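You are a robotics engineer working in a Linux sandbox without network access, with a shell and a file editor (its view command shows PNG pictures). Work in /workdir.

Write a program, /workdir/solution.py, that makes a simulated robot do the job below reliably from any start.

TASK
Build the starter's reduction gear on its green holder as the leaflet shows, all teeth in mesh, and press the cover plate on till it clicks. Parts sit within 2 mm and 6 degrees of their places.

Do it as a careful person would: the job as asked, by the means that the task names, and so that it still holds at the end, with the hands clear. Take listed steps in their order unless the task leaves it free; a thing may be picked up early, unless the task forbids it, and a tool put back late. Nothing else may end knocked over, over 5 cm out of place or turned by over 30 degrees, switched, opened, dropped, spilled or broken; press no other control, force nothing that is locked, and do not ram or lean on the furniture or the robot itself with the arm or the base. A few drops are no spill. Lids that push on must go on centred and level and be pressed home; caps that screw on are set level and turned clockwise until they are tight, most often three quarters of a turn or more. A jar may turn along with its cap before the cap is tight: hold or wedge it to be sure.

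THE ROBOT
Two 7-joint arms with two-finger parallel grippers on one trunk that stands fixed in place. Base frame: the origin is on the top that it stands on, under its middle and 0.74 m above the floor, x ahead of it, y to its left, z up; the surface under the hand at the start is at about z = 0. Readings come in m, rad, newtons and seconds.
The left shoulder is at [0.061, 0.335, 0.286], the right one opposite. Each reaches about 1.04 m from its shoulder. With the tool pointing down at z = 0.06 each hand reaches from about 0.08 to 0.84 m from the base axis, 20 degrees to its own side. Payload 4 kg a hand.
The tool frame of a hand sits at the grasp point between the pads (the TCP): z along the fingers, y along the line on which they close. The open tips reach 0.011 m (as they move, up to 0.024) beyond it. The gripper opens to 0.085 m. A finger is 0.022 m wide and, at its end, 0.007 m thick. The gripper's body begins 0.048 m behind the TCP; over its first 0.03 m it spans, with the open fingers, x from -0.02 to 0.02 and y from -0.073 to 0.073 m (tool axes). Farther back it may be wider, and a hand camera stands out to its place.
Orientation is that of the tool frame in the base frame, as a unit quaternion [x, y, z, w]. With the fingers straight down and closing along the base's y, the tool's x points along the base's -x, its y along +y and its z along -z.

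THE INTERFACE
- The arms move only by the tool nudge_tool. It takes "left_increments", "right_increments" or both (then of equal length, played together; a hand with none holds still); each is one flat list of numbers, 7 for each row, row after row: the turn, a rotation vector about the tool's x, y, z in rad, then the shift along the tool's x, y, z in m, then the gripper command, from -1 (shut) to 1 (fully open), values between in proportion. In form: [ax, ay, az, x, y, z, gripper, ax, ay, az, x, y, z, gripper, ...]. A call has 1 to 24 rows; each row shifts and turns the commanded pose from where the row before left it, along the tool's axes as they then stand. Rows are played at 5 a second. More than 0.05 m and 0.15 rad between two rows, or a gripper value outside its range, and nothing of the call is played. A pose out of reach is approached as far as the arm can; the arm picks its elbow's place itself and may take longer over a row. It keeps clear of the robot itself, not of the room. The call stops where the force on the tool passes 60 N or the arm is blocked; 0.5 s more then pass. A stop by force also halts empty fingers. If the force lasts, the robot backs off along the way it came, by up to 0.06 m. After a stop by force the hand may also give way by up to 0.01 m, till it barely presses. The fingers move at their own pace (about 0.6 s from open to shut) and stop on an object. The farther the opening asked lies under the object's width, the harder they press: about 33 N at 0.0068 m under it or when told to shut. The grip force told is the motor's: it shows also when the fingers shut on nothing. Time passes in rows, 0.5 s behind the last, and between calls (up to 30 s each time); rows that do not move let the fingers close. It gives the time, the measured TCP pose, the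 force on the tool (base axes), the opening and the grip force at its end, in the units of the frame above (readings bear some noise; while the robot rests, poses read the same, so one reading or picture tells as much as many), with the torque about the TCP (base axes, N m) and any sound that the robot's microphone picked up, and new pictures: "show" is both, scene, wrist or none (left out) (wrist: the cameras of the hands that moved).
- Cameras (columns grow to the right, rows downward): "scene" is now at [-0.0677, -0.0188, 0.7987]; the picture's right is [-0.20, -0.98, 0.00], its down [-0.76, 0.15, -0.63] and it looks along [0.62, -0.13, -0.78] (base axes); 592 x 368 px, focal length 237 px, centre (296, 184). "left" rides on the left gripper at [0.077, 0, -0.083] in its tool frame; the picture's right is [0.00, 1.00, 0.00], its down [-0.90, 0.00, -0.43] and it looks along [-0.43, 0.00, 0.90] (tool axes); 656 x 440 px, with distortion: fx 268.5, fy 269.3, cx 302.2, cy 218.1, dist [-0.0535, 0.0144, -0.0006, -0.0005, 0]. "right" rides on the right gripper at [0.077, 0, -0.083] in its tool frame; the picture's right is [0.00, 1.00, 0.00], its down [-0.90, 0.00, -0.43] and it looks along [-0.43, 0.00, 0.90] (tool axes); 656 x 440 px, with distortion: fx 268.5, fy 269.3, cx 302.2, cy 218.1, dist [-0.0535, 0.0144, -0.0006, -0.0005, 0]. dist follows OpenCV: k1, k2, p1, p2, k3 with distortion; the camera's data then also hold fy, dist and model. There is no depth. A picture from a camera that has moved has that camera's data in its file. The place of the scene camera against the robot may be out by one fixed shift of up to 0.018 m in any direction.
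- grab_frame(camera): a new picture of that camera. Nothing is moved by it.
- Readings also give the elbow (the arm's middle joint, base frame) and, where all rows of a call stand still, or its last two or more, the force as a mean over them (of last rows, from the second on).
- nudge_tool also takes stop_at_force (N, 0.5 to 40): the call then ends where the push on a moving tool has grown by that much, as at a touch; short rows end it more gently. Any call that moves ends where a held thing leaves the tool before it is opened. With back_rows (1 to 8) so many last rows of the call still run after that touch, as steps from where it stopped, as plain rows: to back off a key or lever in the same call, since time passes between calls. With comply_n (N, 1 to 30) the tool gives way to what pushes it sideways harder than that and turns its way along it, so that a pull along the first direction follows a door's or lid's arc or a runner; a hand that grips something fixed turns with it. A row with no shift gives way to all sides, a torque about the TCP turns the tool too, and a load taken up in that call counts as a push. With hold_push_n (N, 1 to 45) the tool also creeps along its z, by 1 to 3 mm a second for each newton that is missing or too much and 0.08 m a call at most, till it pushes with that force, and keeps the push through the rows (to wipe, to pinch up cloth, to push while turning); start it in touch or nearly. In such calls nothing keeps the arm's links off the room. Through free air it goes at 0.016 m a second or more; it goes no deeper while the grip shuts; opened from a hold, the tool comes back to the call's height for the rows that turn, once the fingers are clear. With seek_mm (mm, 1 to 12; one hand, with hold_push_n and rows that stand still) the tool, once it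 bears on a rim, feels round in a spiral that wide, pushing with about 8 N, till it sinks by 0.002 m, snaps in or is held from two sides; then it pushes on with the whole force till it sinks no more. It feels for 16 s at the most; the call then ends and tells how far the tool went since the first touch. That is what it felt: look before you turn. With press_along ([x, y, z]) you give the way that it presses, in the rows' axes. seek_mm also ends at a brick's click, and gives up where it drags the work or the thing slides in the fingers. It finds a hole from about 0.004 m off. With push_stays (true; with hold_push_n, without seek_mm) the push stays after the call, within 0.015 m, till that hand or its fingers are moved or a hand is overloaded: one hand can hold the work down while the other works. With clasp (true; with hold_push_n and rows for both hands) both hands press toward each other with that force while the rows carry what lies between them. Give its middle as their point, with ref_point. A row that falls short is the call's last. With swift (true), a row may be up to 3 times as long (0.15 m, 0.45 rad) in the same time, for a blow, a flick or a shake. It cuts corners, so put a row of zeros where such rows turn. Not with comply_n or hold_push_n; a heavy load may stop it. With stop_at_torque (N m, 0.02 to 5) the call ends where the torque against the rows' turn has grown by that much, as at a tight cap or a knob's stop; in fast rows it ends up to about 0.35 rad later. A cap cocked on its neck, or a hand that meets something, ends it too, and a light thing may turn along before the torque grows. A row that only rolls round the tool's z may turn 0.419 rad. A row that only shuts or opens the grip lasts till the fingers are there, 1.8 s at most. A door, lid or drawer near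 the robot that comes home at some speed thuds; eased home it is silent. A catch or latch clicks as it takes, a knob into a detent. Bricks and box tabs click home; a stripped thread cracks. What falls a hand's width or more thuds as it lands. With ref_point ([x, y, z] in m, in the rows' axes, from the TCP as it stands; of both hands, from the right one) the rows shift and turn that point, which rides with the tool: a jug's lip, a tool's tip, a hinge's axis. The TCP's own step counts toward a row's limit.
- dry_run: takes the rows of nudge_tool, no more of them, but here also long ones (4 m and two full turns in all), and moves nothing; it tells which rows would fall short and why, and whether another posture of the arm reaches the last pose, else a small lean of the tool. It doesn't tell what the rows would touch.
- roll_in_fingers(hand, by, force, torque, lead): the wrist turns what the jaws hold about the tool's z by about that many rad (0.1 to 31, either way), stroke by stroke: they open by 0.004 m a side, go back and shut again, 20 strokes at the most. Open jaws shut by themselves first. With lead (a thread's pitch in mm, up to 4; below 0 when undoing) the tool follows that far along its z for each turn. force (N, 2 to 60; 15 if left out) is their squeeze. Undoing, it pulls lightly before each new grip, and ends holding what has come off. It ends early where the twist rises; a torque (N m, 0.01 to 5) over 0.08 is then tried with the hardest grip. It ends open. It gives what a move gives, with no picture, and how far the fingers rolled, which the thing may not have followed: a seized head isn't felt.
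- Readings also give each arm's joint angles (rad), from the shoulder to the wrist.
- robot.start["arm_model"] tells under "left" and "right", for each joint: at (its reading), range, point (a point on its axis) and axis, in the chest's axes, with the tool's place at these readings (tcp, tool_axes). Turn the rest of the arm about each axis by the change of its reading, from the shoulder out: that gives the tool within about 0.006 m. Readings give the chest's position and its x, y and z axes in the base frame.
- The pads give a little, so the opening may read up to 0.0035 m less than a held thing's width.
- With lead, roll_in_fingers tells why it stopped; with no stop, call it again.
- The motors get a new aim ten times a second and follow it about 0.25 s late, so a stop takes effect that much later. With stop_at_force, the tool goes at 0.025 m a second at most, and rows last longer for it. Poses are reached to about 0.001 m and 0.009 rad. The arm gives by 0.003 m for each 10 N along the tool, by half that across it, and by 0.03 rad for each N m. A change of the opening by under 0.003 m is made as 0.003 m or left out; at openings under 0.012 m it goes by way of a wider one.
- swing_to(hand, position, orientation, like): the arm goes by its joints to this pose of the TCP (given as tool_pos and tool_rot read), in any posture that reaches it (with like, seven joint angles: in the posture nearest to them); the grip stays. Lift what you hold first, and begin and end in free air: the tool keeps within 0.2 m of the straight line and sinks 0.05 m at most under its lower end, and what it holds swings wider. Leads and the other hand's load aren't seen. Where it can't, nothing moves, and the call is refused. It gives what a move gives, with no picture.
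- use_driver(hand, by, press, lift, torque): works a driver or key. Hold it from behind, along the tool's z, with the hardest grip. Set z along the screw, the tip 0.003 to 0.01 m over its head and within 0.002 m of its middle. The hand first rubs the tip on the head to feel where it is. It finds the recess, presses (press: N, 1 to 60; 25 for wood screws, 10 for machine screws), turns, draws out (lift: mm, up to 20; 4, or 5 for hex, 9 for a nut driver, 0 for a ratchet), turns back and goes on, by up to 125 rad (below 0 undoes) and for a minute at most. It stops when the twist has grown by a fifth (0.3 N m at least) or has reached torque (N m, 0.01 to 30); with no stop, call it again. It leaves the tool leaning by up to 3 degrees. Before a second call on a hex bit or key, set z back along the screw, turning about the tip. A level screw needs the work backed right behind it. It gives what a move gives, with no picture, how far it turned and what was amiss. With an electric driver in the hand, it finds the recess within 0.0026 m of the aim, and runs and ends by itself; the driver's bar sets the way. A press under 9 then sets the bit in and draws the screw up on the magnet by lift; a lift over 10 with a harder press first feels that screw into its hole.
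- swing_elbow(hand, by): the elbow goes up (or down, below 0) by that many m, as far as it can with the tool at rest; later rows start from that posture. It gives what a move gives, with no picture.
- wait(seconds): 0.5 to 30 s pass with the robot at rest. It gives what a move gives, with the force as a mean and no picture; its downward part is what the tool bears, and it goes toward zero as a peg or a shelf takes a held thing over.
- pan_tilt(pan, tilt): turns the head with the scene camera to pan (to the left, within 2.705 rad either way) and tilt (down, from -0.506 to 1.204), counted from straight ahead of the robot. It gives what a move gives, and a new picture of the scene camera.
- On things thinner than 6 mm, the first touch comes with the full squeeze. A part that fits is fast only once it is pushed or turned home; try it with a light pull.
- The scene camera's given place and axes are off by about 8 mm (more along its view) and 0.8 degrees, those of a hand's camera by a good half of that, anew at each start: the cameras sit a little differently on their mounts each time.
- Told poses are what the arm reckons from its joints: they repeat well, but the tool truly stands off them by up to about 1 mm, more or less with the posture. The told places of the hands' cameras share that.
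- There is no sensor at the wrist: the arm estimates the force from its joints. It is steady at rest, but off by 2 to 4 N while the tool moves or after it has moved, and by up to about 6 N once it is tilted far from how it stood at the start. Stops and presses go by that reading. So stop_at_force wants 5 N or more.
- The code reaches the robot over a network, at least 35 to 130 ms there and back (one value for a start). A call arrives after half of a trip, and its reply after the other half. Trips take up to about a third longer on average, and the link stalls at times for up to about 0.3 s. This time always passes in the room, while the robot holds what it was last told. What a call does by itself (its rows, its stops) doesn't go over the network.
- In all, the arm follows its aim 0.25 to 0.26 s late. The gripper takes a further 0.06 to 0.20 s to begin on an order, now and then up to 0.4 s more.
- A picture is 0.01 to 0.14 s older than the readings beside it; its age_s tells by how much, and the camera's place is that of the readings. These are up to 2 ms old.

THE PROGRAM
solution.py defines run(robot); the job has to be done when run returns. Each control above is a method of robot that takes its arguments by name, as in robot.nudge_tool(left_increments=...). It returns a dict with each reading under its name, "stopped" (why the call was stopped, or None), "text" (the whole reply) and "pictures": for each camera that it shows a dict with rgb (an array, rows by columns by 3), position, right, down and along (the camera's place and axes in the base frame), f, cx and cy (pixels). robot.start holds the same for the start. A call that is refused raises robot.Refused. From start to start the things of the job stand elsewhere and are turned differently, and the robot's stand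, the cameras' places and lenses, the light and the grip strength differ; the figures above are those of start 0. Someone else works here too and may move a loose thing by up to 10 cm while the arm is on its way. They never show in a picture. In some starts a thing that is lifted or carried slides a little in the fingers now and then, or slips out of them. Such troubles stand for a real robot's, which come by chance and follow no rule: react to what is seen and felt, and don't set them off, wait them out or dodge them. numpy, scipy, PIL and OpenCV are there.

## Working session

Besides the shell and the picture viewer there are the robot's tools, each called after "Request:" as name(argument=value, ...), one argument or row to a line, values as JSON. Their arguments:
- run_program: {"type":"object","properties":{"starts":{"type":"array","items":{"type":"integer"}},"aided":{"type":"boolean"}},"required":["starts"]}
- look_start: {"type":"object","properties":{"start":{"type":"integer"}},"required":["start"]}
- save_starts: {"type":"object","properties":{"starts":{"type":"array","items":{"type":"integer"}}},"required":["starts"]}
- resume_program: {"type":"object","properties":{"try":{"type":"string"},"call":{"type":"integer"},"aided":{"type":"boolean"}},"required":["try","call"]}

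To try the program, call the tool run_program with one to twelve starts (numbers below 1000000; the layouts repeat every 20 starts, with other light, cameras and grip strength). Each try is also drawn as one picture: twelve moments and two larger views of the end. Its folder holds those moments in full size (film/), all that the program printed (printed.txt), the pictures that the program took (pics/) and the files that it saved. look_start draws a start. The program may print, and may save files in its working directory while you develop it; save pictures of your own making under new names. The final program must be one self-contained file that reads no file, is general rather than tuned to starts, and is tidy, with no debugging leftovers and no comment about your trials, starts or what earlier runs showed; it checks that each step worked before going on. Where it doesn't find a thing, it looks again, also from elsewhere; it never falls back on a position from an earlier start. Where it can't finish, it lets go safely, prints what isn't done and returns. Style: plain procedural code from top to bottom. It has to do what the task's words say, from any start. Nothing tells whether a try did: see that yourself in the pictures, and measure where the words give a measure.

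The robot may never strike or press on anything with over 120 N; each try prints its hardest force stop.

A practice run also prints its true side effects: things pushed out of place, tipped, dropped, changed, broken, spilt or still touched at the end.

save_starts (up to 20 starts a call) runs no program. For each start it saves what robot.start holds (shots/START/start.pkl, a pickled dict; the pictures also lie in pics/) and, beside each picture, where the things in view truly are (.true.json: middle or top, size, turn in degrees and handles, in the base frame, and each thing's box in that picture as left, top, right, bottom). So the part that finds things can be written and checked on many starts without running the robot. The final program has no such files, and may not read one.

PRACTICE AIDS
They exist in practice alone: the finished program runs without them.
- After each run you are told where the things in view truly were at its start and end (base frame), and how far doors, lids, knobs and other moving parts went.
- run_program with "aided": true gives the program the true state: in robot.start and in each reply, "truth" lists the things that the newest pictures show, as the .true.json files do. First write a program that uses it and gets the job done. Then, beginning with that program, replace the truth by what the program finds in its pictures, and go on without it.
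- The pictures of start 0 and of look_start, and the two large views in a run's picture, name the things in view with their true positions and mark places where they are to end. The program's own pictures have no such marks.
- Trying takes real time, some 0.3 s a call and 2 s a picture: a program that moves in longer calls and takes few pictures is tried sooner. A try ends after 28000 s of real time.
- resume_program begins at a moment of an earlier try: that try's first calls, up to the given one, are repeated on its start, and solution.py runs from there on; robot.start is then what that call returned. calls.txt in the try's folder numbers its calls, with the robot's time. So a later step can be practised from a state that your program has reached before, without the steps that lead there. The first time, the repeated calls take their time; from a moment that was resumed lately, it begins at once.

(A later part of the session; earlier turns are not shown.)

Request:
run_program(
  starts=[100,101,102,103,104,105,106,107,108,109,110,111],
  aided=false,
)

```text
start 100: the program ran to its end; ended at 817 s after 500 calls; force stops 0; side effects: none; picture: runs/044_start100/film.png
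truly, at the start (base frame, m): gear case middle [0.328, 0.108, 0.022], turned -125.0 degrees; planet carrier middle [0.504, 0.296, 0.04], turned 7.0 degrees; ring gear middle [0.463, 0.056, 0.007], turned -96.0 degrees; sun gear middle [0.463, 0.144, 0.08], turned -95.0 degrees; planet bush middle [0.37, -0.158, 0.006], turned -1.0 degrees; planet gear middle [0.467, -0.048, 0.006], turned 75.0 degrees; gear damper middle [0.227, -0.09, 0.007], turned -13.0 degrees; planet bush middle [0.322, -0.183, 0.006], turned -165.0 degrees; planet gear middle [0.243, -0.255, 0.006], turned -161.0 degrees; gear damper middle [0.26, -0.311, 0.007], turned 170.0 degrees; planet gear middle [0.406, -0.19, 0.006], turned 170.0 degrees; cover plate middle [0.462, -0.367, 0.007], turned -30.0 degrees; wooden shaft block middle [0.466, 0.184, 0.032], turned -95.0 degrees; gear leaflet middle [0.625, -0.002, 0.133], turned -91.0 degrees; end cover middle [0.462, 0.435, 0.024], turned -100.0 degrees; blue regulator middle [0.352, 0.421, 0.01], turned -102.0 degrees
truly, at the end (base frame, m): gear case middle [0.364, -0.04, 0.07], turned -90.0 degrees; planet carrier middle [0.357, -0.04, 0.051], turned 16.0 degrees; ring gear middle [0.352, -0.04, 0.085], turned -90.0 degrees; sun gear middle [0.357, -0.04, 0.094], turned -100.0 degrees; gear damper middle [0.315, -0.04, 0.085], turned -180.0 degrees; planet bush middle [0.375, -0.044, 0.083], turned 5.0 degrees; planet gear middle [0.344, -0.053, 0.083], turned 76.0 degrees; gear damper middle [0.379, -0.077, 0.085], turned -60.0 degrees; planet bush middle [0.352, -0.022, 0.083], turned -168.0 degrees; planet gear middle [0.352, -0.022, 0.083], turned -168.0 degrees; gear damper middle [0.379, -0.003, 0.085], turned -120.0 degrees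; planet bush middle [0.344, -0.053, 0.083], turned -72.0 degrees; planet gear middle [0.375, -0.044, 0.083], turned 173.0 degrees; cover plate middle [0.357, -0.04, 0.099], turned -22.0 degrees; bearing sleeve middle [0.277, 0.625, 0.005], turned -90.0 degrees; housing nut middle [0.245, 0.565, 0.006], turned -90.0 degrees
The gear is built and its cover has clicked on.

start 101: the program ran to its end; ended at 842 s after 508 calls; force stops 0; side effects: none; picture: runs/044_start101/film.png
truly, at the start (base frame, m): gear case middle [0.18, 0.183, 0.022], turned 150.0 degrees; planet carrier middle [0.212, -0.004, 0.04], turned 59.0 degrees; ring gear middle [0.321, 0.269, 0.007], turned -98.0 degrees; sun gear middle [0.462, 0.161, 0.08], turned -91.0 degrees; gear damper middle [0.339, 0.166, 0.007], turned 83.0 degrees; planet bush middle [0.309, 0.092, 0.006], turned 163.0 degrees; planet gear middle [0.227, -0.251, 0.006], turned 38.0 degrees; gear damper middle [0.477, -0.059, 0.007], turned -94.0 degrees; planet bush middle [0.289, -0.289, 0.006], turned 58.0 degrees; planet gear middle [0.356, -0.137, 0.006], turned 19.0 degrees; gear damper middle [0.226, -0.085, 0.007], turned -13.0 degrees; planet bush middle [0.455, -0.231, 0.006], turned 30.0 degrees; planet gear middle [0.311, -0.202, 0.006], turned -24.0 degrees; cover plate middle [0.409, -0.369, 0.007], turned 88.0 degrees; wooden shaft block middle [0.462, 0.2, 0.032], turned -91.0 degrees; gear leaflet middle [0.619, -0.023, 0.133], turned -94.0 degrees
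truly, at the end (base frame, m): gear case middle [0.364, -0.04, 0.07], turned -90.0 degrees; planet carrier middle [0.357, -0.04, 0.051], turned 47.0 degrees; ring gear middle [0.352, -0.04, 0.085], turned -90.0 degrees; sun gear middle [0.357, -0.04, 0.094], turned -99.0 degrees; gear damper middle [0.379, -0.077, 0.085], turned 120.0 degrees; planet bush middle [0.353, -0.058, 0.083], turned 165.0 degrees; planet gear middle [0.343, -0.027, 0.083], turned 41.0 degrees; gear damper middle [0.314, -0.04, 0.085], turned 0.0 degrees; planet bush middle [0.375, -0.034, 0.083], turned 58.0 degrees; planet gear middle [0.353, -0.058, 0.083], turned 23.0 degrees; gear damper middle [0.378, -0.002, 0.085], turned 60.0 degrees; planet bush middle [0.343, -0.027, 0.083], turned 30.0 degrees; planet gear middle [0.375, -0.034, 0.083], turned -17.0 degrees; cover plate middle [0.357, -0.04, 0.099], turned 82.0 degrees; bearing sleeve middle [0.277, 0.625, 0.005], turned -90.0 degrees; housing nut middle [0.292, 0.57, 0.006], turned -90.0 degrees
The gear is built and its cover has clicked on.

start 102: the program ran to its end; ended at 887 s after 554 calls; force stops 0; side effects: none; picture: runs/044_start102/film.png
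truly, at the start (base frame, m): gear case middle [0.2, 0.2, 0.022], turned 123.0 degrees; planet carrier middle [0.432, 0.046, 0.04], turned -109.0 degrees; ring gear middle [0.304, 0.353, 0.007], turned -180.0 degrees; sun gear middle [0.418, 0.166, 0.08], turned -55.0 degrees; gear damper middle [0.178, -0.089, 0.007], turned 170.0 degrees; planet bush middle [0.204, -0.233, 0.006], turned -29.0 degrees; planet gear middle [0.054, -0.067, 0.006], turned 136.0 degrees; planet bush middle [0.21, 0.013, 0.006], turned 5.0 degrees; planet gear middle [0.094, -0.184, 0.006], turned 122.0 degrees; gear damper middle [0.275, 0.103, 0.007], turned -57.0 degrees; planet bush middle [0.184, -0.194, 0.006], turned -36.0 degrees; planet gear middle [0.309, -0.2, 0.006], turned 85.0 degrees; cover plate middle [0.41, -0.168, 0.007], turned -71.0 degrees; gear leaflet middle [0.581, 0.001, 0.133], turned -89.0 degrees; wooden shaft block middle [0.395, 0.198, 0.032], turned -55.0 degrees
truly, at the end (base frame, m): gear case middle [0.314, 0.01, 0.07], turned -90.0 degrees; planet carrier middle [0.307, 0.01, 0.051], turned -108.0 degrees; ring gear middle [0.31, 0.014, 0.085], turned 150.0 degrees; sun gear middle [0.307, 0.01, 0.094], turned -54.0 degrees; gear damper middle [0.329, -0.028, 0.085], turned 120.0 degrees; gear damper middle [0.329, 0.048, 0.085], turned -120.0 degrees; gear damper middle [0.264, 0.01, 0.085], turned -180.0 degrees; cover plate middle [0.307, 0.01, 0.099], turned -70.0 degrees; bearing sleeve middle [0.227, 0.675, 0.005], turned -90.0 degrees; large bearing middle [0.297, 0.675, 0.006], turned -90.0 degrees; small bearing middle [0.302, 0.61, 0.004], turned -90.0 degrees; brush box middle [0.3, 0.538, 0.01], turned -75.0 degrees; terminal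 bush middle [0.247, 0.49, 0.012], turned -90.0 degrees; orange t-shirt middle [0.292, -0.895, 0.002], its own corners (two of the hem, then the upper outer ends) [[0.053, -1.268, 0.002], [0.55, -1.255, 0.002], [0.649, -0.703, 0.001], [-0.075, -0.722, 0.001]], the middle of its top edge [0.284, -0.581, 0.002], 100% lying open; small rectifier middle [0.414, 0.627, 0.01], turned -80.0 degrees; blue regulator middle [0.302, 0.471, 0.01], turned -102.0 degrees
The gear is built and its cover has clicked on.

start 103: the program ran to its end; ended at 1550 s after 714 calls; force stops 0; side effects: none; picture: runs/044_start103/film.png
truly, at the start (base frame, m): gear case middle [0.263, 0.201, 0.022], turned -47.0 degrees; planet carrier middle [0.485, 0.06, 0.04], turned 80.0 degrees; ring gear middle [0.28, 0.367, 0.007], turned -83.0 degrees; sun gear middle [0.473, 0.227, 0.08], turned -82.0 degrees; gear damper middle [0.185, -0.299, 0.007], turned -122.0 degrees; planet bush middle [0.17, 0.016, 0.006], turned -134.0 degrees; planet gear middle [0.263, -0.073, 0.006], turned 106.0 degrees; gear damper middle [0.266, -0.167, 0.007], turned 96.0 degrees; planet bush middle [0.432, 0.096, 0.006], turned 92.0 degrees; planet gear middle [0.382, 0.107, 0.006], turned 179.0 degrees; planet bush middle [0.474, -0.09, 0.006], turned -41.0 degrees; planet gear middle [0.26, 0.021, 0.006], turned -136.0 degrees; cover plate middle [0.397, -0.195, 0.007], turned 132.0 degrees; wooden shaft block middle [0.467, 0.266, 0.032], turned -82.0 degrees; gear leaflet middle [0.632, 0.041, 0.133], turned -90.0 degrees; end cover middle [0.462, 0.485, 0.024], turned -100.0 degrees
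truly, at the end (base frame, m): gear case middle [0.364, 0.01, 0.07], turned -90.0 degrees; planet carrier middle [0.357, 0.01, 0.051], turned 68.0 degrees; ring gear middle [0.351, 0.009, 0.096], turned -78.0 degrees; sun gear middle [0.473, 0.227, 0.08], turned -82.0 degrees; planet gear middle [0.263, -0.073, 0.006], turned 106.0 degrees; planet gear middle [0.382, 0.107, 0.006], turned 179.0 degrees; planet gear middle [0.26, 0.021, 0.006], turned -136.0 degrees; cover plate middle [0.397, -0.195, 0.007], turned 132.0 degrees; bearing sleeve middle [0.277, 0.675, 0.005], turned -90.0 degrees; housing nut middle [0.245, 0.615, 0.006], turned -90.0 degrees; housing nut middle [0.292, 0.62, 0.006], turned -90.0 degrees; housing nut middle [0.249, 0.57, 0.006], turned -90.0 degrees; large bearing middle [0.347, 0.675, 0.006], turned -90.0 degrees; housing nut middle [0.297, 0.575, 0.006], turned -90.0 degrees; small bearing middle [0.352, 0.61, 0.004], turned -90.0 degrees; brush box middle [0.35, 0.538, 0.01], turned -75.0 degrees
Not done. Still to be built in: ring, bush, bush, bush, planet, planet, planet, sun, cover.

start 104: the program ran to its end; ended at 860 s after 502 calls; force stops 0; side effects: none; picture: runs/044_start104/film.png
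truly, at the start (base frame, m): gear case middle [0.196, 0.156, 0.022], turned 41.0 degrees; planet carrier middle [0.454, 0.368, 0.04], turned -97.0 degrees; ring gear middle [0.36, 0.345, 0.007], turned 3.0 degrees; sun gear middle [0.424, 0.178, 0.08], turned -117.0 degrees; gear damper middle [0.353, -0.222, 0.007], turned -108.0 degrees; planet bush middle [0.189, -0.04, 0.006], turned 2.0 degrees; planet gear middle [0.309, -0.213, 0.006], turned 59.0 degrees; gear damper middle [0.197, -0.152, 0.007], turned -146.0 degrees; planet bush middle [0.274, -0.165, 0.006], turned 66.0 degrees; planet gear middle [0.522, -0.268, 0.006], turned 51.0 degrees; gear damper middle [0.354, -0.132, 0.007], turned -139.0 degrees; planet bush middle [0.164, -0.011, 0.006], turned -132.0 degrees; planet gear middle [0.262, -0.068, 0.006], turned 58.0 degrees; cover plate middle [0.446, -0.079, 0.007], turned 60.0 degrees; wooden shaft block middle [0.442, 0.213, 0.032], turned -117.0 degrees; gear leaflet middle [0.631, 0.06, 0.133], turned -90.0 degrees
truly, at the end (base frame, m): gear case middle [0.364, 0.06, 0.07], turned -90.0 degrees; ring gear middle [0.36, 0.056, 0.085], turned 30.0 degrees; sun gear middle [0.357, 0.06, 0.094], turned -121.0 degrees; gear damper middle [0.314, 0.06, 0.085], turned -180.0 degrees; planet gear middle [0.375, 0.059, 0.083], turned 51.0 degrees; gear damper middle [0.378, 0.097, 0.085], turned -120.0 degrees; gear damper middle [0.379, 0.023, 0.085], turned -61.0 degrees; cover plate middle [0.357, 0.06, 0.099], turned 57.0 degrees; bearing sleeve middle [0.277, 0.725, 0.005], turned -90.0 degrees; large bearing middle [0.347, 0.725, 0.006], turned -90.0 degrees; small bearing middle [0.352, 0.66, 0.004], turned -90.0 degrees; terminal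 bush middle [0.297, 0.54, 0.012], turned -90.0 degrees; brush box middle [0.35, 0.588, 0.01], turned -75.0 degrees; terminal cap middle [0.257, 0.5, 0.008], turned -90.0 degrees; orange t-shirt middle [0.342, -0.845, 0.002], its own corners (two of the hem, then the upper outer ends) [[0.103, -1.218, 0.002], [0.6, -1.205, 0.002], [0.699, -0.653, 0.001], [-0.025, -0.672, 0.001]], the middle of its top edge [0.334, -0.531, 0.002], 100% lying open; blue regulator middle [0.352, 0.521, 0.01], turned -102.0 degrees
The gear is built and its cover has clicked on.

start 105: the program ran to its end; ended at 905 s after 530 calls; force stops 0; side effects: none; picture: runs/044_start105/film.png
truly, at the start (base frame, m): gear case middle [0.198, 0.125, 0.022], turned 0.0 degrees; planet carrier middle [0.333, 0.14, 0.04], turned -177.0 degrees; ring gear middle [0.205, 0.311, 0.007], turned -29.0 degrees; sun gear middle [0.424, 0.184, 0.08], turned -99.0 degrees; gear damper middle [0.226, -0.115, 0.007], turned -77.0 degrees; planet gear middle [0.101, 0.021, 0.006], turned 4.0 degrees; gear damper middle [0.439, 0.028, 0.007], turned -120.0 degrees; planet bush middle [0.27, -0.117, 0.006], turned 6.0 degrees; planet gear middle [0.395, -0.222, 0.006], turned -58.0 degrees; gear damper middle [0.328, -0.13, 0.007], turned -154.0 degrees; planet bush middle [0.227, -0.228, 0.006], turned 7.0 degrees; planet gear middle [0.315, -0.085, 0.006], turned -19.0 degrees; cover plate middle [0.22, -0.351, 0.007], turned 165.0 degrees; wooden shaft block middle [0.43, 0.223, 0.032], turned -99.0 degrees; gear leaflet middle [0.581, 0.01, 0.133], turned -90.0 degrees; end cover middle [0.412, 0.485, 0.024], turned -100.0 degrees
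truly, at the end (base frame, m): gear case middle [0.314, 0.01, 0.07], turned -90.0 degrees; ring gear middle [0.31, 0.006, 0.085], turned 30.0 degrees; sun gear middle [0.307, 0.01, 0.094], turned -102.0 degrees; gear damper middle [0.328, 0.047, 0.085], turned -120.0 degrees; gear damper middle [0.329, -0.027, 0.085], turned 120.0 degrees; gear damper middle [0.264, 0.01, 0.085], turned 0.0 degrees; planet gear middle [0.29, 0.017, 0.083], turned -18.0 degrees; cover plate middle [0.307, 0.01, 0.099], turned 165.0 degrees; bearing sleeve middle [0.227, 0.675, 0.005], turned -90.0 degrees; housing nut middle [0.242, 0.62, 0.006], turned -90.0 degrees; large bearing middle [0.297, 0.675, 0.006], turned -90.0 degrees; small bearing middle [0.302, 0.61, 0.004], turned -90.0 degrees; terminal nut middle [0.197, 0.505, 0.005], turned -90.0 degrees; brush box middle [0.3, 0.538, 0.01], turned -75.0 degrees; terminal bush middle [0.247, 0.49, 0.012], turned -90.0 degrees; orange t-shirt middle [0.292, -0.895, 0.002], its own corners (two of the hem, then the upper outer ends) [[0.053, -1.268, 0.002], [0.55, -1.255, 0.002], [0.649, -0.703, 0.001], [-0.075, -0.722, 0.001]], the middle of its top edge [0.284, -0.581, 0.002], 100% lying open
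The gear is built and its cover has clicked on.

start 106: the program ran to its end; ended at 1033 s after 614 calls; force stops 0; side effects: none; picture: runs/044_start106/film.png
truly, at the start (base frame, m): gear case middle [0.297, 0.106, 0.022], turned -50.0 degrees; planet carrier middle [0.363, 0.32, 0.04], turned -75.0 degrees; ring gear middle [0.176, 0.292, 0.007], turned 65.0 degrees; sun gear middle [0.455, 0.168, 0.08], turned -100.0 degrees; planet bush middle [0.474, 0.046, 0.006], turned 57.0 degrees; planet gear middle [0.241, -0.112, 0.006], turned 73.0 degrees; gear damper middle [0.493, -0.049, 0.007], turned 129.0 degrees; planet bush middle [0.452, -0.299, 0.006], turned 44.0 degrees; planet gear middle [0.179, -0.03, 0.006], turned 13.0 degrees; planet bush middle [0.367, -0.128, 0.006], turned -146.0 degrees; planet gear middle [0.107, -0.256, 0.006], turned 179.0 degrees; cover plate middle [0.451, -0.148, 0.007], turned -103.0 degrees; wooden shaft block middle [0.461, 0.207, 0.032], turned -100.0 degrees; gear leaflet middle [0.624, -0.025, 0.133], turned -92.0 degrees; end cover middle [0.462, 0.435, 0.024], turned -100.0 degrees; blue regulator middle [0.352, 0.421, 0.01], turned -102.0 degrees
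truly, at the end (base frame, m): gear case middle [0.364, -0.04, 0.07], turned -90.0 degrees; planet carrier middle [0.357, -0.04, 0.051], turned -77.0 degrees; ring gear middle [0.359, -0.044, 0.085], turned 30.0 degrees; sun gear middle [0.357, -0.04, 0.094], turned -108.0 degrees; gear damper middle [0.379, -0.077, 0.085], turned 121.0 degrees; gear damper middle [0.313, -0.04, 0.085], turned -180.0 degrees; gear damper middle [0.378, -0.002, 0.085], turned 60.0 degrees; cover plate middle [0.357, -0.04, 0.099], turned -111.0 degrees; bearing sleeve middle [0.277, 0.625, 0.005], turned -90.0 degrees; large bearing middle [0.347, 0.625, 0.006], turned -90.0 degrees; small bearing middle [0.352, 0.56, 0.004], turned -90.0 degrees; brush box middle [0.35, 0.488, 0.01], turned -75.0 degrees; terminal bush middle [0.297, 0.44, 0.012], turned -90.0 degrees; orange t-shirt middle [0.342, -0.945, 0.002], its own corners (two of the hem, then the upper outer ends) [[0.103, -1.318, 0.002], [0.6, -1.305, 0.002], [0.699, -0.753, 0.001], [-0.025, -0.772, 0.001]], the middle of its top edge [0.334, -0.631, 0.002], 100% lying open; small rectifier middle [0.464, 0.577, 0.01], turned -80.0 degrees; blue regulator middle [0.352, 0.421, 0.01], turned -102.0 degrees
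The gear is built and its cover has clicked on.

start 107: the program ran to its end; ended at 834 s after 564 calls; force stops 0; side effects: none; picture: runs/044_start107/film.png
truly, at the start (base frame, m): gear case middle [0.302, 0.065, 0.022], turned 95.0 degrees; planet carrier middle [0.176, 0.064, 0.04], turned -45.0 degrees; ring gear middle [0.201, 0.184, 0.007], turned 171.0 degrees; sun gear middle [0.417, 0.105, 0.08], turned -90.0 degrees; gear damper middle [0.438, -0.195, 0.007], turned 33.0 degrees; planet bush middle [0.399, 0.039, 0.006], turned 158.0 degrees; planet gear middle [0.107, -0.114, 0.006], turned 57.0 degrees; gear damper middle [0.205, -0.255, 0.007], turned -163.0 degrees; planet bush middle [0.179, -0.021, 0.006], turned 74.0 degrees; planet gear middle [0.502, -0.34, 0.006], turned 43.0 degrees; gear damper middle [0.311, -0.203, 0.007], turned 110.0 degrees; planet bush middle [0.184, -0.36, 0.006], turned -40.0 degrees; planet gear middle [0.193, -0.127, 0.006], turned -177.0 degrees; cover plate middle [0.372, -0.279, 0.007], turned -97.0 degrees; wooden shaft block middle [0.417, 0.145, 0.032], turned -90.0 degrees; gear leaflet middle [0.577, -0.055, 0.133], turned -90.0 degrees
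truly, at the end (base frame, m): gear case middle [0.314, -0.09, 0.07], turned -90.0 degrees; planet carrier middle [0.307, -0.09, 0.051], turned -52.0 degrees; ring gear middle [0.31, -0.086, 0.085], turned 150.0 degrees; sun gear middle [0.307, -0.091, 0.094], turned -95.0 degrees; gear damper middle [0.329, -0.053, 0.085], turned 60.0 degrees; planet bush middle [0.29, -0.084, 0.083], turned 154.0 degrees; planet gear middle [0.322, -0.079, 0.083], turned 62.0 degrees; gear damper middle [0.265, -0.09, 0.085], turned 180.0 degrees; planet bush middle [0.322, -0.079, 0.083], turned 73.0 degrees; gear damper middle [0.329, -0.127, 0.085], turned 120.0 degrees; planet bush middle [0.31, -0.109, 0.083], turned -40.0 degrees; planet gear middle [0.29, -0.084, 0.083], turned 180.0 degrees; cover plate middle [0.307, -0.09, 0.099], turned -101.0 degrees; bearing sleeve middle [0.227, 0.575, 0.005], turned -90.0 degrees; large bearing middle [0.297, 0.575, 0.006], turned -90.0 degrees; small bearing middle [0.302, 0.51, 0.004], turned -90.0 degrees
The gear is built and its cover has clicked on.

start 108: the program ran to its end; ended at 1229 s after 700 calls; force stops 0; side effects: none; picture: runs/044_start108/film.png
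truly, at the start (base frame, m): gear case middle [0.242, 0.154, 0.022], turned -129.0 degrees; planet carrier middle [0.422, 0.016, 0.018], turned -169.0 degrees; ring gear middle [0.177, 0.32, 0.007], turned -126.0 degrees; sun gear middle [0.427, 0.241, 0.08], turned -81.0 degrees; gear damper middle [0.464, -0.296, 0.007], turned 173.0 degrees; planet bush middle [0.399, -0.102, 0.006], turned 150.0 degrees; planet gear middle [0.172, -0.163, 0.006], turned -97.0 degrees; gear damper middle [0.407, 0.087, 0.007], turned 109.0 degrees; planet bush middle [0.243, -0.095, 0.006], turned 74.0 degrees; planet gear middle [0.208, -0.211, 0.006], turned -163.0 degrees; gear damper middle [0.328, -0.353, 0.007], turned -144.0 degrees; planet bush middle [0.382, -0.239, 0.006], turned 155.0 degrees; planet gear middle [0.322, -0.1, 0.006], turned 152.0 degrees; cover plate middle [0.133, -0.069, 0.007], turned -11.0 degrees; gear leaflet middle [0.581, 0.01, 0.133], turned -90.0 degrees; wooden shaft block middle [0.42, 0.28, 0.032], turned -81.0 degrees
truly, at the end (base frame, m): gear case middle [0.314, 0.01, 0.07], turned -90.0 degrees; ring gear middle [0.309, 0.014, 0.085], turned 151.0 degrees; sun gear middle [0.307, 0.01, 0.094], turned -89.0 degrees; gear damper middle [0.329, -0.027, 0.085], turned 120.0 degrees; gear damper middle [0.264, 0.01, 0.085], turned -179.0 degrees; gear damper middle [0.328, 0.047, 0.085], turned -120.0 degrees; cover plate middle [0.307, 0.01, 0.099], turned -12.0 degrees; bearing sleeve middle [0.227, 0.675, 0.005], turned -90.0 degrees; large bearing middle [0.297, 0.675, 0.006], turned -90.0 degrees; small bearing middle [0.302, 0.61, 0.004], turned -90.0 degrees; brush box middle [0.3, 0.538, 0.01], turned -75.0 degrees;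 terminal bush middle [0.247, 0.49, 0.012], turned -90.0 degrees; orange t-shirt middle [0.292, -0.895, 0.002], its own corners (two of the hem, then the upper outer ends) [[0.053, -1.268, 0.002], [0.55, -1.255, 0.002], [0.649, -0.703, 0.001], [-0.075, -0.722, 0.001]], the middle of its top edge [0.284, -0.581, 0.002], 100% lying open; small rectifier middle [0.414, 0.627, 0.01], turned -80.0 degrees; blue regulator middle [0.302, 0.471, 0.01], turned -102.0 degrees; end cover middle [0.412, 0.485, 0.024], turned -100.0 degrees
The gear is built and its cover has clicked on.

start 109: the program ran to its end; ended at 934 s after 544 calls; force stops 0; side effects: none; picture: runs/044_start109/film.png
truly, at the start (base frame, m): gear case middle [0.135, 0.025, 0.022], turned 172.0 degrees; planet carrier middle [0.368, 0.278, 0.043], turned -132.0 degrees; ring gear middle [0.172, 0.255, 0.007], turned -99.0 degrees; sun gear middle [0.337, 0.169, 0.08], turned -97.0 degrees; gear damper middle [0.471, 0.12, 0.007], turned 107.0 degrees; planet bush middle [0.422, 0.125, 0.006], turned -70.0 degrees; planet gear middle [0.264, -0.202, 0.006], turned 70.0 degrees; gear damper middle [0.492, 0.067, 0.007], turned -41.0 degrees; planet gear middle [0.414, 0.083, 0.006], turned 58.0 degrees; gear damper middle [0.372, 0.063, 0.007], turned 9.0 degrees; planet bush middle [0.261, -0.158, 0.006], turned -29.0 degrees; planet gear middle [0.228, -0.254, 0.006], turned -142.0 degrees; cover plate middle [0.401, -0.218, 0.007], turned 21.0 degrees; wooden shaft block middle [0.341, 0.209, 0.032], turned -97.0 degrees; gear leaflet middle [0.626, -0.036, 0.133], turned -89.0 degrees; end cover middle [0.462, 0.435, 0.024], turned -100.0 degrees
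truly, at the end (base frame, m): gear case middle [0.364, -0.04, 0.07], turned -90.0 degrees; planet carrier middle [0.357, -0.04, 0.051], turned -153.0 degrees; ring gear middle [0.352, -0.04, 0.085], turned -90.0 degrees; sun gear middle [0.357, -0.039, 0.094], turned -103.0 degrees; gear damper middle [0.378, -0.077, 0.085], turned 120.0 degrees; planet bush middle [0.366, -0.056, 0.083], turned -70.0 degrees; planet gear middle [0.367, -0.024, 0.083], turned 75.0 degrees; gear damper middle [0.379, -0.003, 0.085], turned 60.0 degrees; planet bush middle [0.338, -0.039, 0.083], turned 132.0 degrees; planet gear middle [0.365, -0.057, 0.083], turned 54.0 degrees; gear damper middle [0.314, -0.04, 0.085], turned 0.0 degrees; planet bush middle [0.367, -0.024, 0.083], turned -36.0 degrees; planet gear middle [0.338, -0.039, 0.083], turned -144.0 degrees; cover plate middle [0.357, -0.04, 0.099], turned 21.0 degrees; bearing sleeve middle [0.277, 0.625, 0.005], turned -90.0 degrees; housing nut middle [0.292, 0.57, 0.006], turned -90.0 degrees
The gear is built and its cover has clicked on.

start 110: the program ran to its end; ended at 890 s after 534 calls; force stops 0; side effects: none; picture: runs/044_start110/film.png
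truly, at the start (base frame, m): gear case middle [0.254, 0.086, 0.022], turned 68.0 degrees; planet carrier middle [0.101, 0.14, 0.04], turned -164.0 degrees; ring gear middle [0.228, 0.221, 0.007], turned -164.0 degrees; sun gear middle [0.483, 0.155, 0.08], turned -90.0 degrees; gear damper middle [0.412, 0.082, 0.007], turned -131.0 degrees; planet bush middle [0.247, -0.131, 0.006], turned -76.0 degrees; planet gear middle [0.359, 0.067, 0.006], turned -28.0 degrees; gear damper middle [0.366, -0.192, 0.007], turned -175.0 degrees; planet bush middle [0.188, -0.112, 0.006], turned -11.0 degrees; planet gear middle [0.209, -0.391, 0.006], turned 49.0 degrees; gear damper middle [0.339, -0.134, 0.007], turned 84.0 degrees; planet bush middle [0.277, -0.343, 0.006], turned 114.0 degrees; planet gear middle [0.248, -0.243, 0.006], turned 172.0 degrees; cover plate middle [0.374, -0.29, 0.007], turned -72.0 degrees; wooden shaft block middle [0.483, 0.195, 0.032], turned -90.0 degrees; gear leaflet middle [0.631, -0.04, 0.133], turned -90.0 degrees
truly, at the end (base frame, m): gear case middle [0.364, -0.04, 0.07], turned -89.0 degrees; planet carrier middle [0.357, -0.04, 0.051], turned -155.0 degrees; ring gear middle [0.36, -0.035, 0.085], turned 150.0 degrees; sun gear middle [0.357, -0.04, 0.094], turned -88.0 degrees; gear damper middle [0.378, -0.002, 0.085], turned -120.0 degrees; planet bush middle [0.368, -0.024, 0.083], turned -75.0 degrees; planet gear middle [0.365, -0.057, 0.083], turned -20.0 degrees; gear damper middle [0.314, -0.04, 0.085], turned -179.0 degrees; planet bush middle [0.339, -0.038, 0.083], turned -5.0 degrees; planet gear middle [0.339, -0.038, 0.083], turned 40.0 degrees; gear damper middle [0.379, -0.077, 0.085], turned 121.0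 degrees; planet bush middle [0.365, -0.057, 0.083], turned 112.0 degrees; planet gear middle [0.368, -0.025, 0.083], turned 162.0 degrees; cover plate middle [0.357, -0.04, 0.099], turned -74.0 degrees; bearing sleeve middle [0.277, 0.625, 0.005], turned -90.0 degrees; large bearing middle [0.347, 0.625, 0.006], turned -90.0 degrees
The gear is built and its cover has clicked on.

start 111: the program ran to its end; ended at 1023 s after 612 calls; force stops 0; side effects: none; picture: runs/044_start111/film.png
truly, at the start (base frame, m): gear case middle [0.087, 0.167, 0.022], turned 118.0 degrees; planet carrier middle [0.335, 0.354, 0.04], turned 108.0 degrees; ring gear middle [0.169, 0.029, 0.007], turned -178.0 degrees; sun gear middle [0.302, 0.127, 0.08], turned -90.0 degrees; gear damper middle [0.262, -0.111, 0.007], turned -55.0 degrees; planet bush middle [0.389, -0.247, 0.006], turned 118.0 degrees; planet gear middle [0.439, 0.172, 0.006], turned 41.0 degrees; planet bush middle [0.399, -0.126, 0.006], turned 123.0 degrees; planet gear middle [0.407, 0.105, 0.006], turned 127.0 degrees; gear damper middle [0.35, -0.087, 0.007], turned -86.0 degrees; planet bush middle [0.271, -0.19, 0.006], turned 3.0 degrees; planet gear middle [0.434, -0.257, 0.006], turned 29.0 degrees; cover plate middle [0.28, -0.323, 0.007], turned -156.0 degrees; wooden shaft block middle [0.302, 0.167, 0.032], turned -90.0 degrees; gear leaflet middle [0.581, 0.01, 0.133], turned -90.0 degrees; end cover middle [0.412, 0.485, 0.024], turned -100.0 degrees
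truly, at the end (base frame, m): gear case middle [0.314, 0.01, 0.07], turned -90.0 degrees; ring gear middle [0.31, 0.015, 0.085], turned 150.0 degrees; sun gear middle [0.307, 0.01, 0.094], turned -86.0 degrees; gear damper middle [0.328, -0.027, 0.085], turned -60.0 degrees; gear damper middle [0.264, 0.01, 0.085], turned -179.0 degrees; gear damper middle [0.328, 0.048, 0.085], turned -120.0 degrees; cover plate middle [0.307, 0.01, 0.099], turned -154.0 degrees; bearing sleeve middle [0.227, 0.675, 0.005], turned -90.0 degrees; large bearing middle [0.297, 0.675, 0.006], turned -90.0 degrees; small bearing middle [0.302, 0.61, 0.004], turned -90.0 degrees; brush box middle [0.3, 0.538, 0.01], turned -75.0 degrees; terminal bush middle [0.247, 0.49, 0.012], turned -90.0 degrees; orange t-shirt middle [0.292, -0.895, 0.002], its own corners (two of the hem, then the upper outer ends) [[0.053, -1.268, 0.002], [0.55, -1.255, 0.002], [0.649, -0.703, 0.001], [-0.075, -0.722, 0.001]], the middle of its top edge [0.284, -0.581, 0.002], 100% lying open; small rectifier middle [0.414, 0.627, 0.01], turned -80.0 degrees; blue regulator middle [0.302, 0.471, 0.01], turned -102.0 degrees; end cover middle [0.412, 0.485, 0.024], turned -100.0 degrees
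The gear is built and its cover has clicked on.
```

```bash
cd /workdir; ls runs/044_start103 | head -20; ls runs/044_start103/pics | wc -l; cat runs/044_start103/printed.txt | head; head -5 runs/044_start103/calls.txt | cut -c1-250; cat lg.sh ev.sh; cat t35.py | head -40
```

```text
calls.txt
film
film.png
pics
printed.txt
solution.py
410
Not done. Still to be built in: ring, bush, bush, bush, planet, planet, planet, sun, cover.
1 5.8 s swing_elbow
2 5.9 s dry_run
3 11.3 s nudge_tool
4 12.7 s nudge_tool
5 12.8 s dry_run
#!/bin/bash
# lg.sh RUN FROM TO [pattern to drop]
awk -v a=${2:-0} -v b=${3:-99999} '{n=substr($1,2)+0; if(n>=a&&n<=b)print}' /workdir/runs/$1/log.txt | grep -v "${4:-zzzz}" | sed "s/np.float64//; s/ -\?0.000 -\?0.000)/)/g; s/{'stop_at_force': \([0-9]*\)}/sf\1/; s/row [0-9]* (\(left\|right\) hand)://; s/the force on the tool changed by as much.*/TOUCH/; s/ [0-9]*s\] */] /; s/'//g" | cut -c1-${W:-190}
#!/bin/bash
# ev.sh RUN [FROM TO]: only the unusual events
W=400 ./lg.sh $1 ${2:-0} ${3:-99999} "DRY\|covers" | grep "DROPPED\|left the tool\|ABOUT\|LOCATE\|CLEAR\|COAXED\|PUT DOWN\|BUILT.*False\|grasp False\|insert False\|seen [a-z]* 0.[0-4]\|press False\|None$\|askew\|lying\|blank\|STOCK [A-Z]" | sed 's/STOCK \([A-Za-z]*\).*/STOCK \1/; s/ e (.*) F \[[^]]*\]//; s/{} *the held thing left the tool.*/SLIP/; s/ -\?0\.00[0-9] -\?0\.00[0-9])/)/g; s/\([0-9]\)\.[0-9] /\1 /g; s/  */ /g' | tail -n +2 | cut -c1-${W:-130}
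from lib import *
ims=[]
def add(r,n,lab=''):
    v=[v for v in load_views(r) if v['n']==n][0]
    im=cv2.imdecode(v['png'],1); cv2.putText(im,f"{r} {v['n']} {v['who'][1]} {fmt(v['tool'])}",(2,14),0,0.45,(255,255,0),1); ims.append(im)
for a in sys.argv[1:]:
    r,n=a.split(':'); 
    ns=[v['n'] for v in load_views(r)]; n=min(ns,key=lambda k:abs(k-int(n)))
    add(r,n)
save(ims,2)
```

View /workdir/runs/044_start103/film.png

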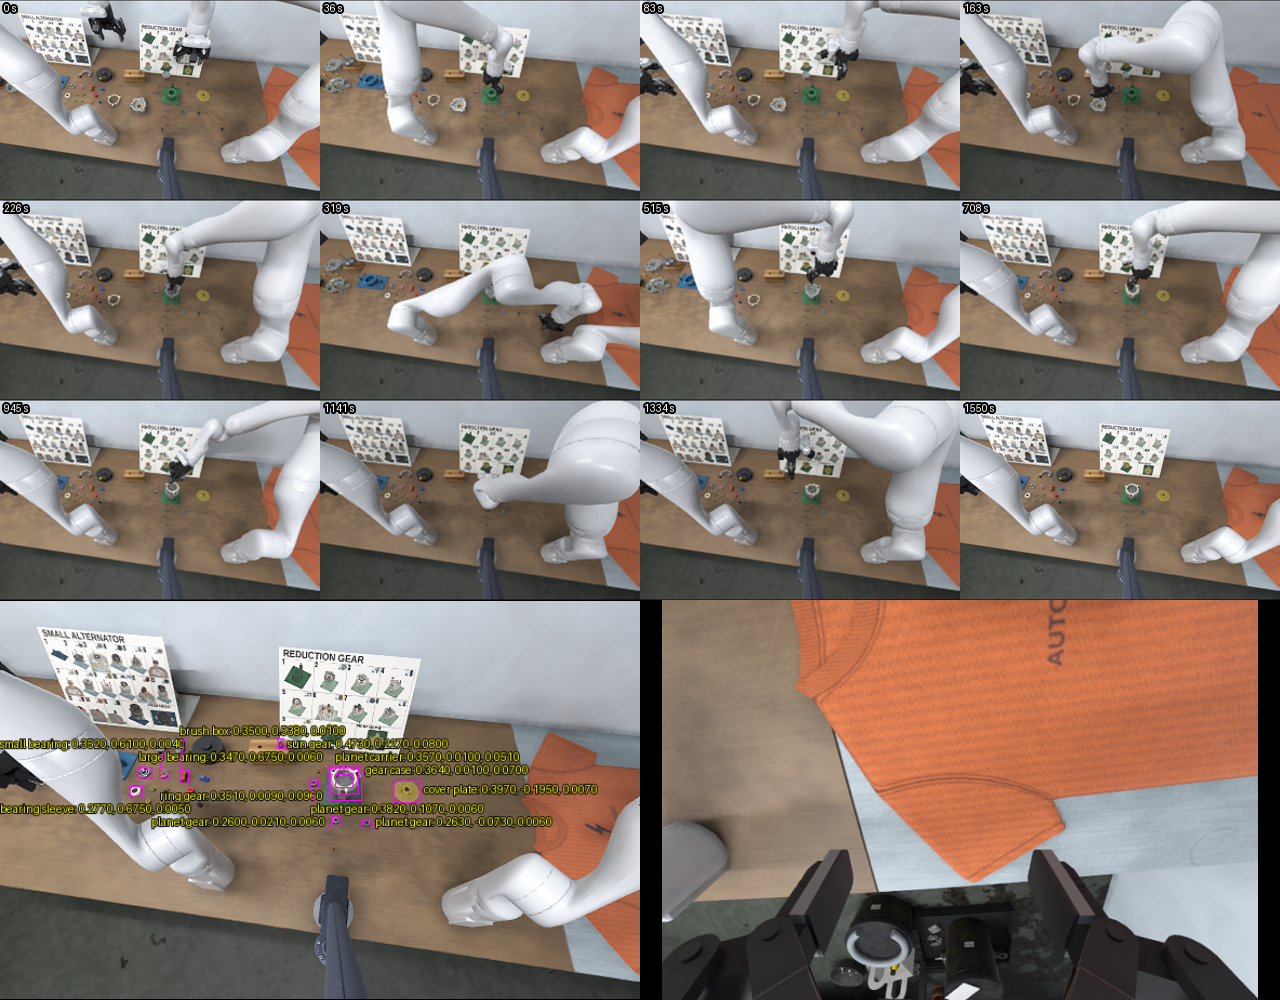

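```bash
cd /workdir && ls runs/044_start103/pics | grep png | tr '\n' ' ' | sed 's/.png//g' | cut -c1-3000; echo; grep -v dry_run runs/044_start103/calls.txt | awk '$2>420 && $2<800' | awk '{printf "%s:%s:%s ", $1,$2,substr($4,1,5)}'; echo; cat runs/044_start103/pics/$(ls runs/044_start103/pics | grep json | tail -1); cat dev/resume.py; cat dev/log.py | head -80
```

```text
000_left 000_right 000_scene 014_left 017_left 020_left 022_left 025_left 027_left 030_left 033_left 035_left 038_left 047_right 049_right 051_right 054_right 056_right 059_right 061_right 064_right 066_right 069_right 072_right 074_right 076_right 081_right 086_right 105_right 107_right 110_right 112_right 115_right 120_right 139_right 141_right 143_right 145_right 149_right 153_right 172_right 174_right 176_right 179_right 182_right 185_right 193_left 197_left 216_left 218_left 220_left 222_left 224_left 227_left 229_left 231_left 233_left 235_left 237_left 239_left 242_left 244_left 252_right 255_right 257_right 259_right 261_right 263_right 266_right 268_right 270_right 272_right 280_left 284_left 295_left 297_left 299_left 301_left 305_left 308_left 316_right 320_right 339_right 344_right 361_right 365_right 383_right 385_right 387_right 389_right 402_left 415_left 431_right 433_right 435_right 444_right 446_right 448_right 453_right 465_right 469_right 471_right 473_right 475_right 480_right 492_right 495_right 497_right 500_right 502_right 506_right 520_right 523_right 525_right 527_right 529_right 534_right 547_right 550_right 552_right 554_right 556_right 561_right 575_right 578_right 581_right 584_right 586_right 588_right 590_right 592_right 594_right 596_right 598_right 600_right 602_right 604_right 610_left 612_left 614_left 616_left 618_left 620_left 622_left 624_left 626_left 628_left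 630_left 633_left 635_left 637_left 639_left 642_left 645_left 647_left 649_left 651_left 653_left 656_left 659_left 665_right 667_right 669_right 671_right 673_right 675_right 677_right 680_right 682_right 684_right 686_right 689_right 691_right 695_left 697_left 699_left 703_left 705_left 707_left 711_left 714_left 716_left 718_left 720_left 722_left 724_left 726_left 728_left 730_left 732_left 735_left 737_left 744_right 746_right 748_right 750_right 752_right 754_right 756_right 758_right 760_right 762_right 764_right 767_right 769_right 

233:422.8:nudge 235:426.5:nudge 237:429.6:nudge 239:463.2:nudge 241:465.1:swing 243:470.6:nudge 244:472.4:nudge 247:475.9:nudge 248:479.5:nudge 249:481.4:nudge 250:482.6:nudge 251:483.9:nudge 252:485.7:nudge 254:487.6:nudge 255:489.0:nudge 256:489.9:nudge 258:493.2:nudge 260:494.9:nudge 262:498.6:nudge 264:509.2:nudge 266:514.7:nudge 267:515.9:nudge 270:519.1:nudge 272:525.1:nudge 273:527.1:nudge 275:529.1:swing 277:534.6:nudge 278:536.0:nudge 281:539.7:nudge 282:543.4:nudge 283:545.5:nudge 284:546.8:nudge 285:548.0:nudge 286:549.8:nudge 287:550.8:nudge 289:558.3:nudge 290:560.0:nudge 291:561.5:nudge 292:562.7:nudge 293:564.1:nudge 294:565.0:nudge 295:566.6:nudge 298:573.5:nudge 299:575.6:nudge 301:579.0:swing 303:581.9:nudge 304:585.8:nudge 305:587.6:nudge 306:588.8:nudge 307:590.2:nudge 308:591.9:nudge 309:592.9:nudge 311:599.0:nudge 312:600.8:nudge 313:602.4:nudge 314:603.8:nudge 315:605.1:nudge 316:606.1:nudge 317:607.7:nudge 320:611.4:nudge 323:616.8:nudge 324:620.2:nudge 325:622.2:nudge 326:623.6:nudge 327:624.9:nudge 328:626.7:nudge 330:629.6:nudge 331:630.6:nudge 332:632.5:nudge 333:633.7:nudge 334:634.8:nudge 335:636.1:nudge 336:637.5:nudge 337:640.0:nudge 338:640.9:nudge 339:641.9:nudge 341:644.4:nudge 343:647.3:nudge 345:649.0:nudge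 347:652.7:nudge 349:658.4:nudge 350:659.8:nudge 360:663.5:nudge 372:667.9:nudge 373:672.1:nudge 374:675.1:nudge 375:676.5:nudge 376:677.8:nudge 377:680.3:nudge 379:683.2:nudge 380:684.5:nudge 381:685.5:nudge 382:688.5:swing 384:694.1:nudge 385:695.7:nudge 387:701.4:nudge 388:702.7:nudge 390:704.4:nudge 392:708.1:nudge 393:718.2:nudge 394:721.3:nudge 395:722.6:nudge 396:725.0:nudge 397:726.0:nudge 398:726.8:nudge 400:730.4:nudge 402:732.1:nudge 404:735.8:nudge 407:770.8:nudge 408:771.8:nudge 409:773.6:nudge 410:775.0:nudge 411:776.3:nudge 412:777.3:nudge 413:778.3:nudge 414:793.9:nudge 415:795.1:nudge 416:797.3:nudge 417:798.2:nudge 418:799.2:nudge 
{"position": [0.1571, -0.669, 0.3826], "right": [1.0, 0.0013, 0.0023], "down": [0.0001, -0.9036, 0.4284], "along": [0.0025, -0.4284, -0.9036], "f": 268.5, "cx": 302.2, "cy": 218.1, "fy": 269.3, "dist": [-0.0535, 0.0144, -0.0006, -0.0005, 0], "model": "radial", "age_s": 0.046}
def _unview(v):
    v=dict(v); v['rgb']=cv2.imdecode(v['png'],1)
    v['tones']=cv2.GaussianBlur(16*np.sqrt(v['rgb'].astype(np.float32)+8),(0,0),0.6)
    return tinted(masked(v))
def _resume(robot):
    _,path,*more=min((l.split() for l in open('/workdir/resume.txt')),key=lambda l:abs(float(l[0])-robot.start['time']))
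    d=pickle.load(open(path,'rb')); un=lambda t:dict(t,form=FORMS[t['form']] if isinstance(t['form'],int) else t['form'])
    begin(robot); CALLS[0]=d['calls']
    state.update(d); state.update(loose=[un(t) for t in d['loose']],built=[t if isinstance(t,str) else FORMS[t['form']]['kind'] for t in d['built']],held=d['held'] and un(d['held']))
    if more and more[0]=='about': look_about(missing()[0],np.array([float(more[1]),float(more[2])]))
    elif more:
        V={v['n']:v for v in pickle.load(open(path[:-13]+'views.pkl','rb'))}; kind=missing()[0]
        if clear_gear(kind,[_unview(V[int(n)]) for n in more],False): state['built'].append(kind)
    build(); leave_off(); report()
_run=_resume


import pickle,time,sys,traceback
np.set_printoptions(suppress=True,precision=2,linewidth=200)
LOG=open('log.txt','w'); VIEWS=[]; CALLS=[0]; LAST=['']; T0=time.time()
def log(*a): print(f"[{CALLS[0]} {state['reply'].get('time',0):.0f}s]",*a,file=LOG,flush=True)
def fmt(q): return '('+' '.join(f'{x:.1f}' for x in q[:3])+' | '+' '.join(f'{x:.3f}' for x in q[3:])+')'
class Counted:
    def __init__(s,r): s.r=r; s.start=r.start; s.Refused=r.Refused
    def __getattr__(s,n):
        f=getattr(s.r,n)
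        def g(**k):
            CALLS[0]+=1
            r=f(**k)
            if n in('swing_elbow','swing_to'): print(CALLS[0],'ELBOW',n,k['hand'],np.array(state['reply'][k['hand']+'_joint angles']),np.array(r[k['hand']+'_joint angles']),r['stopped'],file=JL,flush=True)
            if n=='dry_run' and 'every row is in reach' not in r['text']:
                t=r['text'].replace('\n',' '); t=t[t.find('(row')+1:][:40]
                if t!=LAST[0]: log('DRY',r['text'][:170].replace('\n',' '))
                LAST[0]=t
            return r
        return g
def wrap(name,after):
    f=globals()[name]
    def g(*a,**k):
        r=f(*a,**k); after(r,*a,**k); return r
    globals()[name]=g
JL=open('joints.txt','w')
def a_play(r,hand,path,**o):
    m=measured(hand); e=m-path[-1]; rp=state['reply']
    print(CALLS[0],hand[0],sys._getframe(3).f_code.co_name,fmt(m),np.array(rp[hand+'_joint angles']),np.array(rp[hand+'_elbow']),file=JL,flush=True)
    if r or o.get('hold_push_n') or o.get('stop_at_force') or np.abs(e)[:3].max()>2.5 or np.abs(e)[3:].max()>0.03:
        log('  ',sys._getframe(2).f_code.co_name,sys._getframe(3).f_code.co_name,hand[0],fmt(m),'e',fmt(e),'F',rp[hand+'_ft_force'],'w %.1f'%opening(hand),{k:v for k,v in o.items() if k not in('show','press_along')},(r or '')[11:90],rp.get('heard',''))
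    elif rp.get('heard'): log('  HEARD',rp['heard'])
wrap('play',a_play)
def ix(f): return ([g is f for g in FORMS]+[True]).index(True) if 'outline' in f else f
def a_picture(v,c):
    if c=='scene': return
    v['truth']=state['reply'].get('truth'); v['n']=CALLS[0]
    d={k:x for k,x in v.items() if k not in('tones','tints','clear','past_fingers','rgb')}
    d.update(png=cv2.imencode('.png',v['rgb'])[1],who=[sys._getframe(i).f_code.co_name for i in range(2,6)],held=state.get('held') and (ix(state['held']['form']),state['held']['place']),built=len(state['built']))
    VIEWS.append(d)
wrap('picture',a_picture)
def name(t): return t['form']['kind']+('-askew' if is_askew(t['form']) else '' if t['form'] is STANDING[t['form']['kind']] else '-blank' if t['form'] is BLANK_DAMPER else '-lying')
def snap():
    d={k:v for k,v in state.items() if k not in('robot','reply','loose','held','trail','suspects')}
    d.update(loose=[dict(t,form=ix(t['form'])) for t in state['loose']],held=state['held'] and dict(state['held'],form=ix(state['held']['form'])),calls=CALLS[0])
    pickle.dump(d,open(f'state{CALLS[0]:04d}.pkl','wb'))
def brief(ts): return ' '.join(f"{name(t)}({t['place'][0]:.0f},{t['place'][1]:.0f}){t['sure']:.2f}" for t in ts)
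def sus(): return ' suspects '+' '.join(f"({p['place'][0]:.0f},{p['place'][1]:.0f}){promise(p):.2f}" for p in state['suspects'])
def a_stock(r,wide=False):
    log('STOCK',wide,state['holder seen by'],state.get('block'),state['leaflet']); log('  ',brief(state['loose']),sus()); snap()
wrap('take_stock',a_stock)
wrap('revisit',lambda r,t,v:log(' revisit',name(t),fmt(t['place']),'->',r and (name(r),fmt(r['place']),round(r['sure'],2))))
wrap('choose_grasp',lambda r,t:log(' choose',name(t),r and (r['hand'],fmt(r['pose']),r['detour'],r['width'],round(r['open'],1),'deep %.1f'%(np.linalg.norm((r['hover']-r['pose'])[:3])-14))))
wrap('refine',lambda r,sh,V,p:sys._getframe(2).f_code.co_name=='still_there' and log('  refine',len(V),fmt(r[0]-p),round(r[1],2)))
wrap('grasp',lambda r,p,t,a=None:log(' grasp',r,'w %.1f'%opening(p['hand']),state['held'] and fmt(state['held']['place'])))
wrap('note_gear',lambda r,v:log(' gear',state['play'],'pin %.3f'%state['pin']))
wrap('seen_home',lambda r,h,k:log(' seen',k,'%.2f'%r))
wrap('insert',lambda r,h,k,q:log(' insert',r,fmt(measured(h)-q)))
wrap('put_down',lambda r,h:log(' PUT DOWN',r))
wrap('look_about',lambda r,k,s:(log(' ABOUT',fmt(s),brief(t for t in state['loose'] if t['form']['kind']==k),sus()),snap()))
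wrap('press_home',lambda r,h,k:log(' press',r,state['heard']))
KEY={'case':'gear case','carrier':'planet carrier','damper':'gear damper','ring':'ring gear','bush':'planet bush','planet':'planet gear','sun':'sun gear','cover':'cover plate'}
def truth_of(v,kind):
    t=v.get('truth') or []
    if isinstance(t,dict): t=[x for l in t.values() for x in (l['things'] if isinstance(l,dict) else l)]
    return [x for x in t if x['name']==KEY[kind]]
def a_locate(r,k,V,spot,*a):
    own=frame(r['place'])@frame(r['form']['origin']); c=moved(middle(k),own)
    log(' LOCATE',k,'%.2f'%r['sure'],c,'tilt %.0f'%math.degrees(lean_of(own)),'TRUE',[(x['centre'],x['tilt']) for x in truth_of(V[0],k) if np.hypot(*(np.array(x['centre'][:2])*1000-spot[:2]))<90])
wrap('locate',a_locate)

wrap('coax',lambda r,t,w:log(' COAXED'))
wrap('clear_gear',lambda r,*a:log(' CLEAR',r))
_bi=build_in
def build_in(k):
    snap(); r=_bi(k); log('BUILT',k,r,'real %.0f'%(time.time()-T0)); return r
_run=run
def run(robot):
    try: _run(Counted(robot))
```

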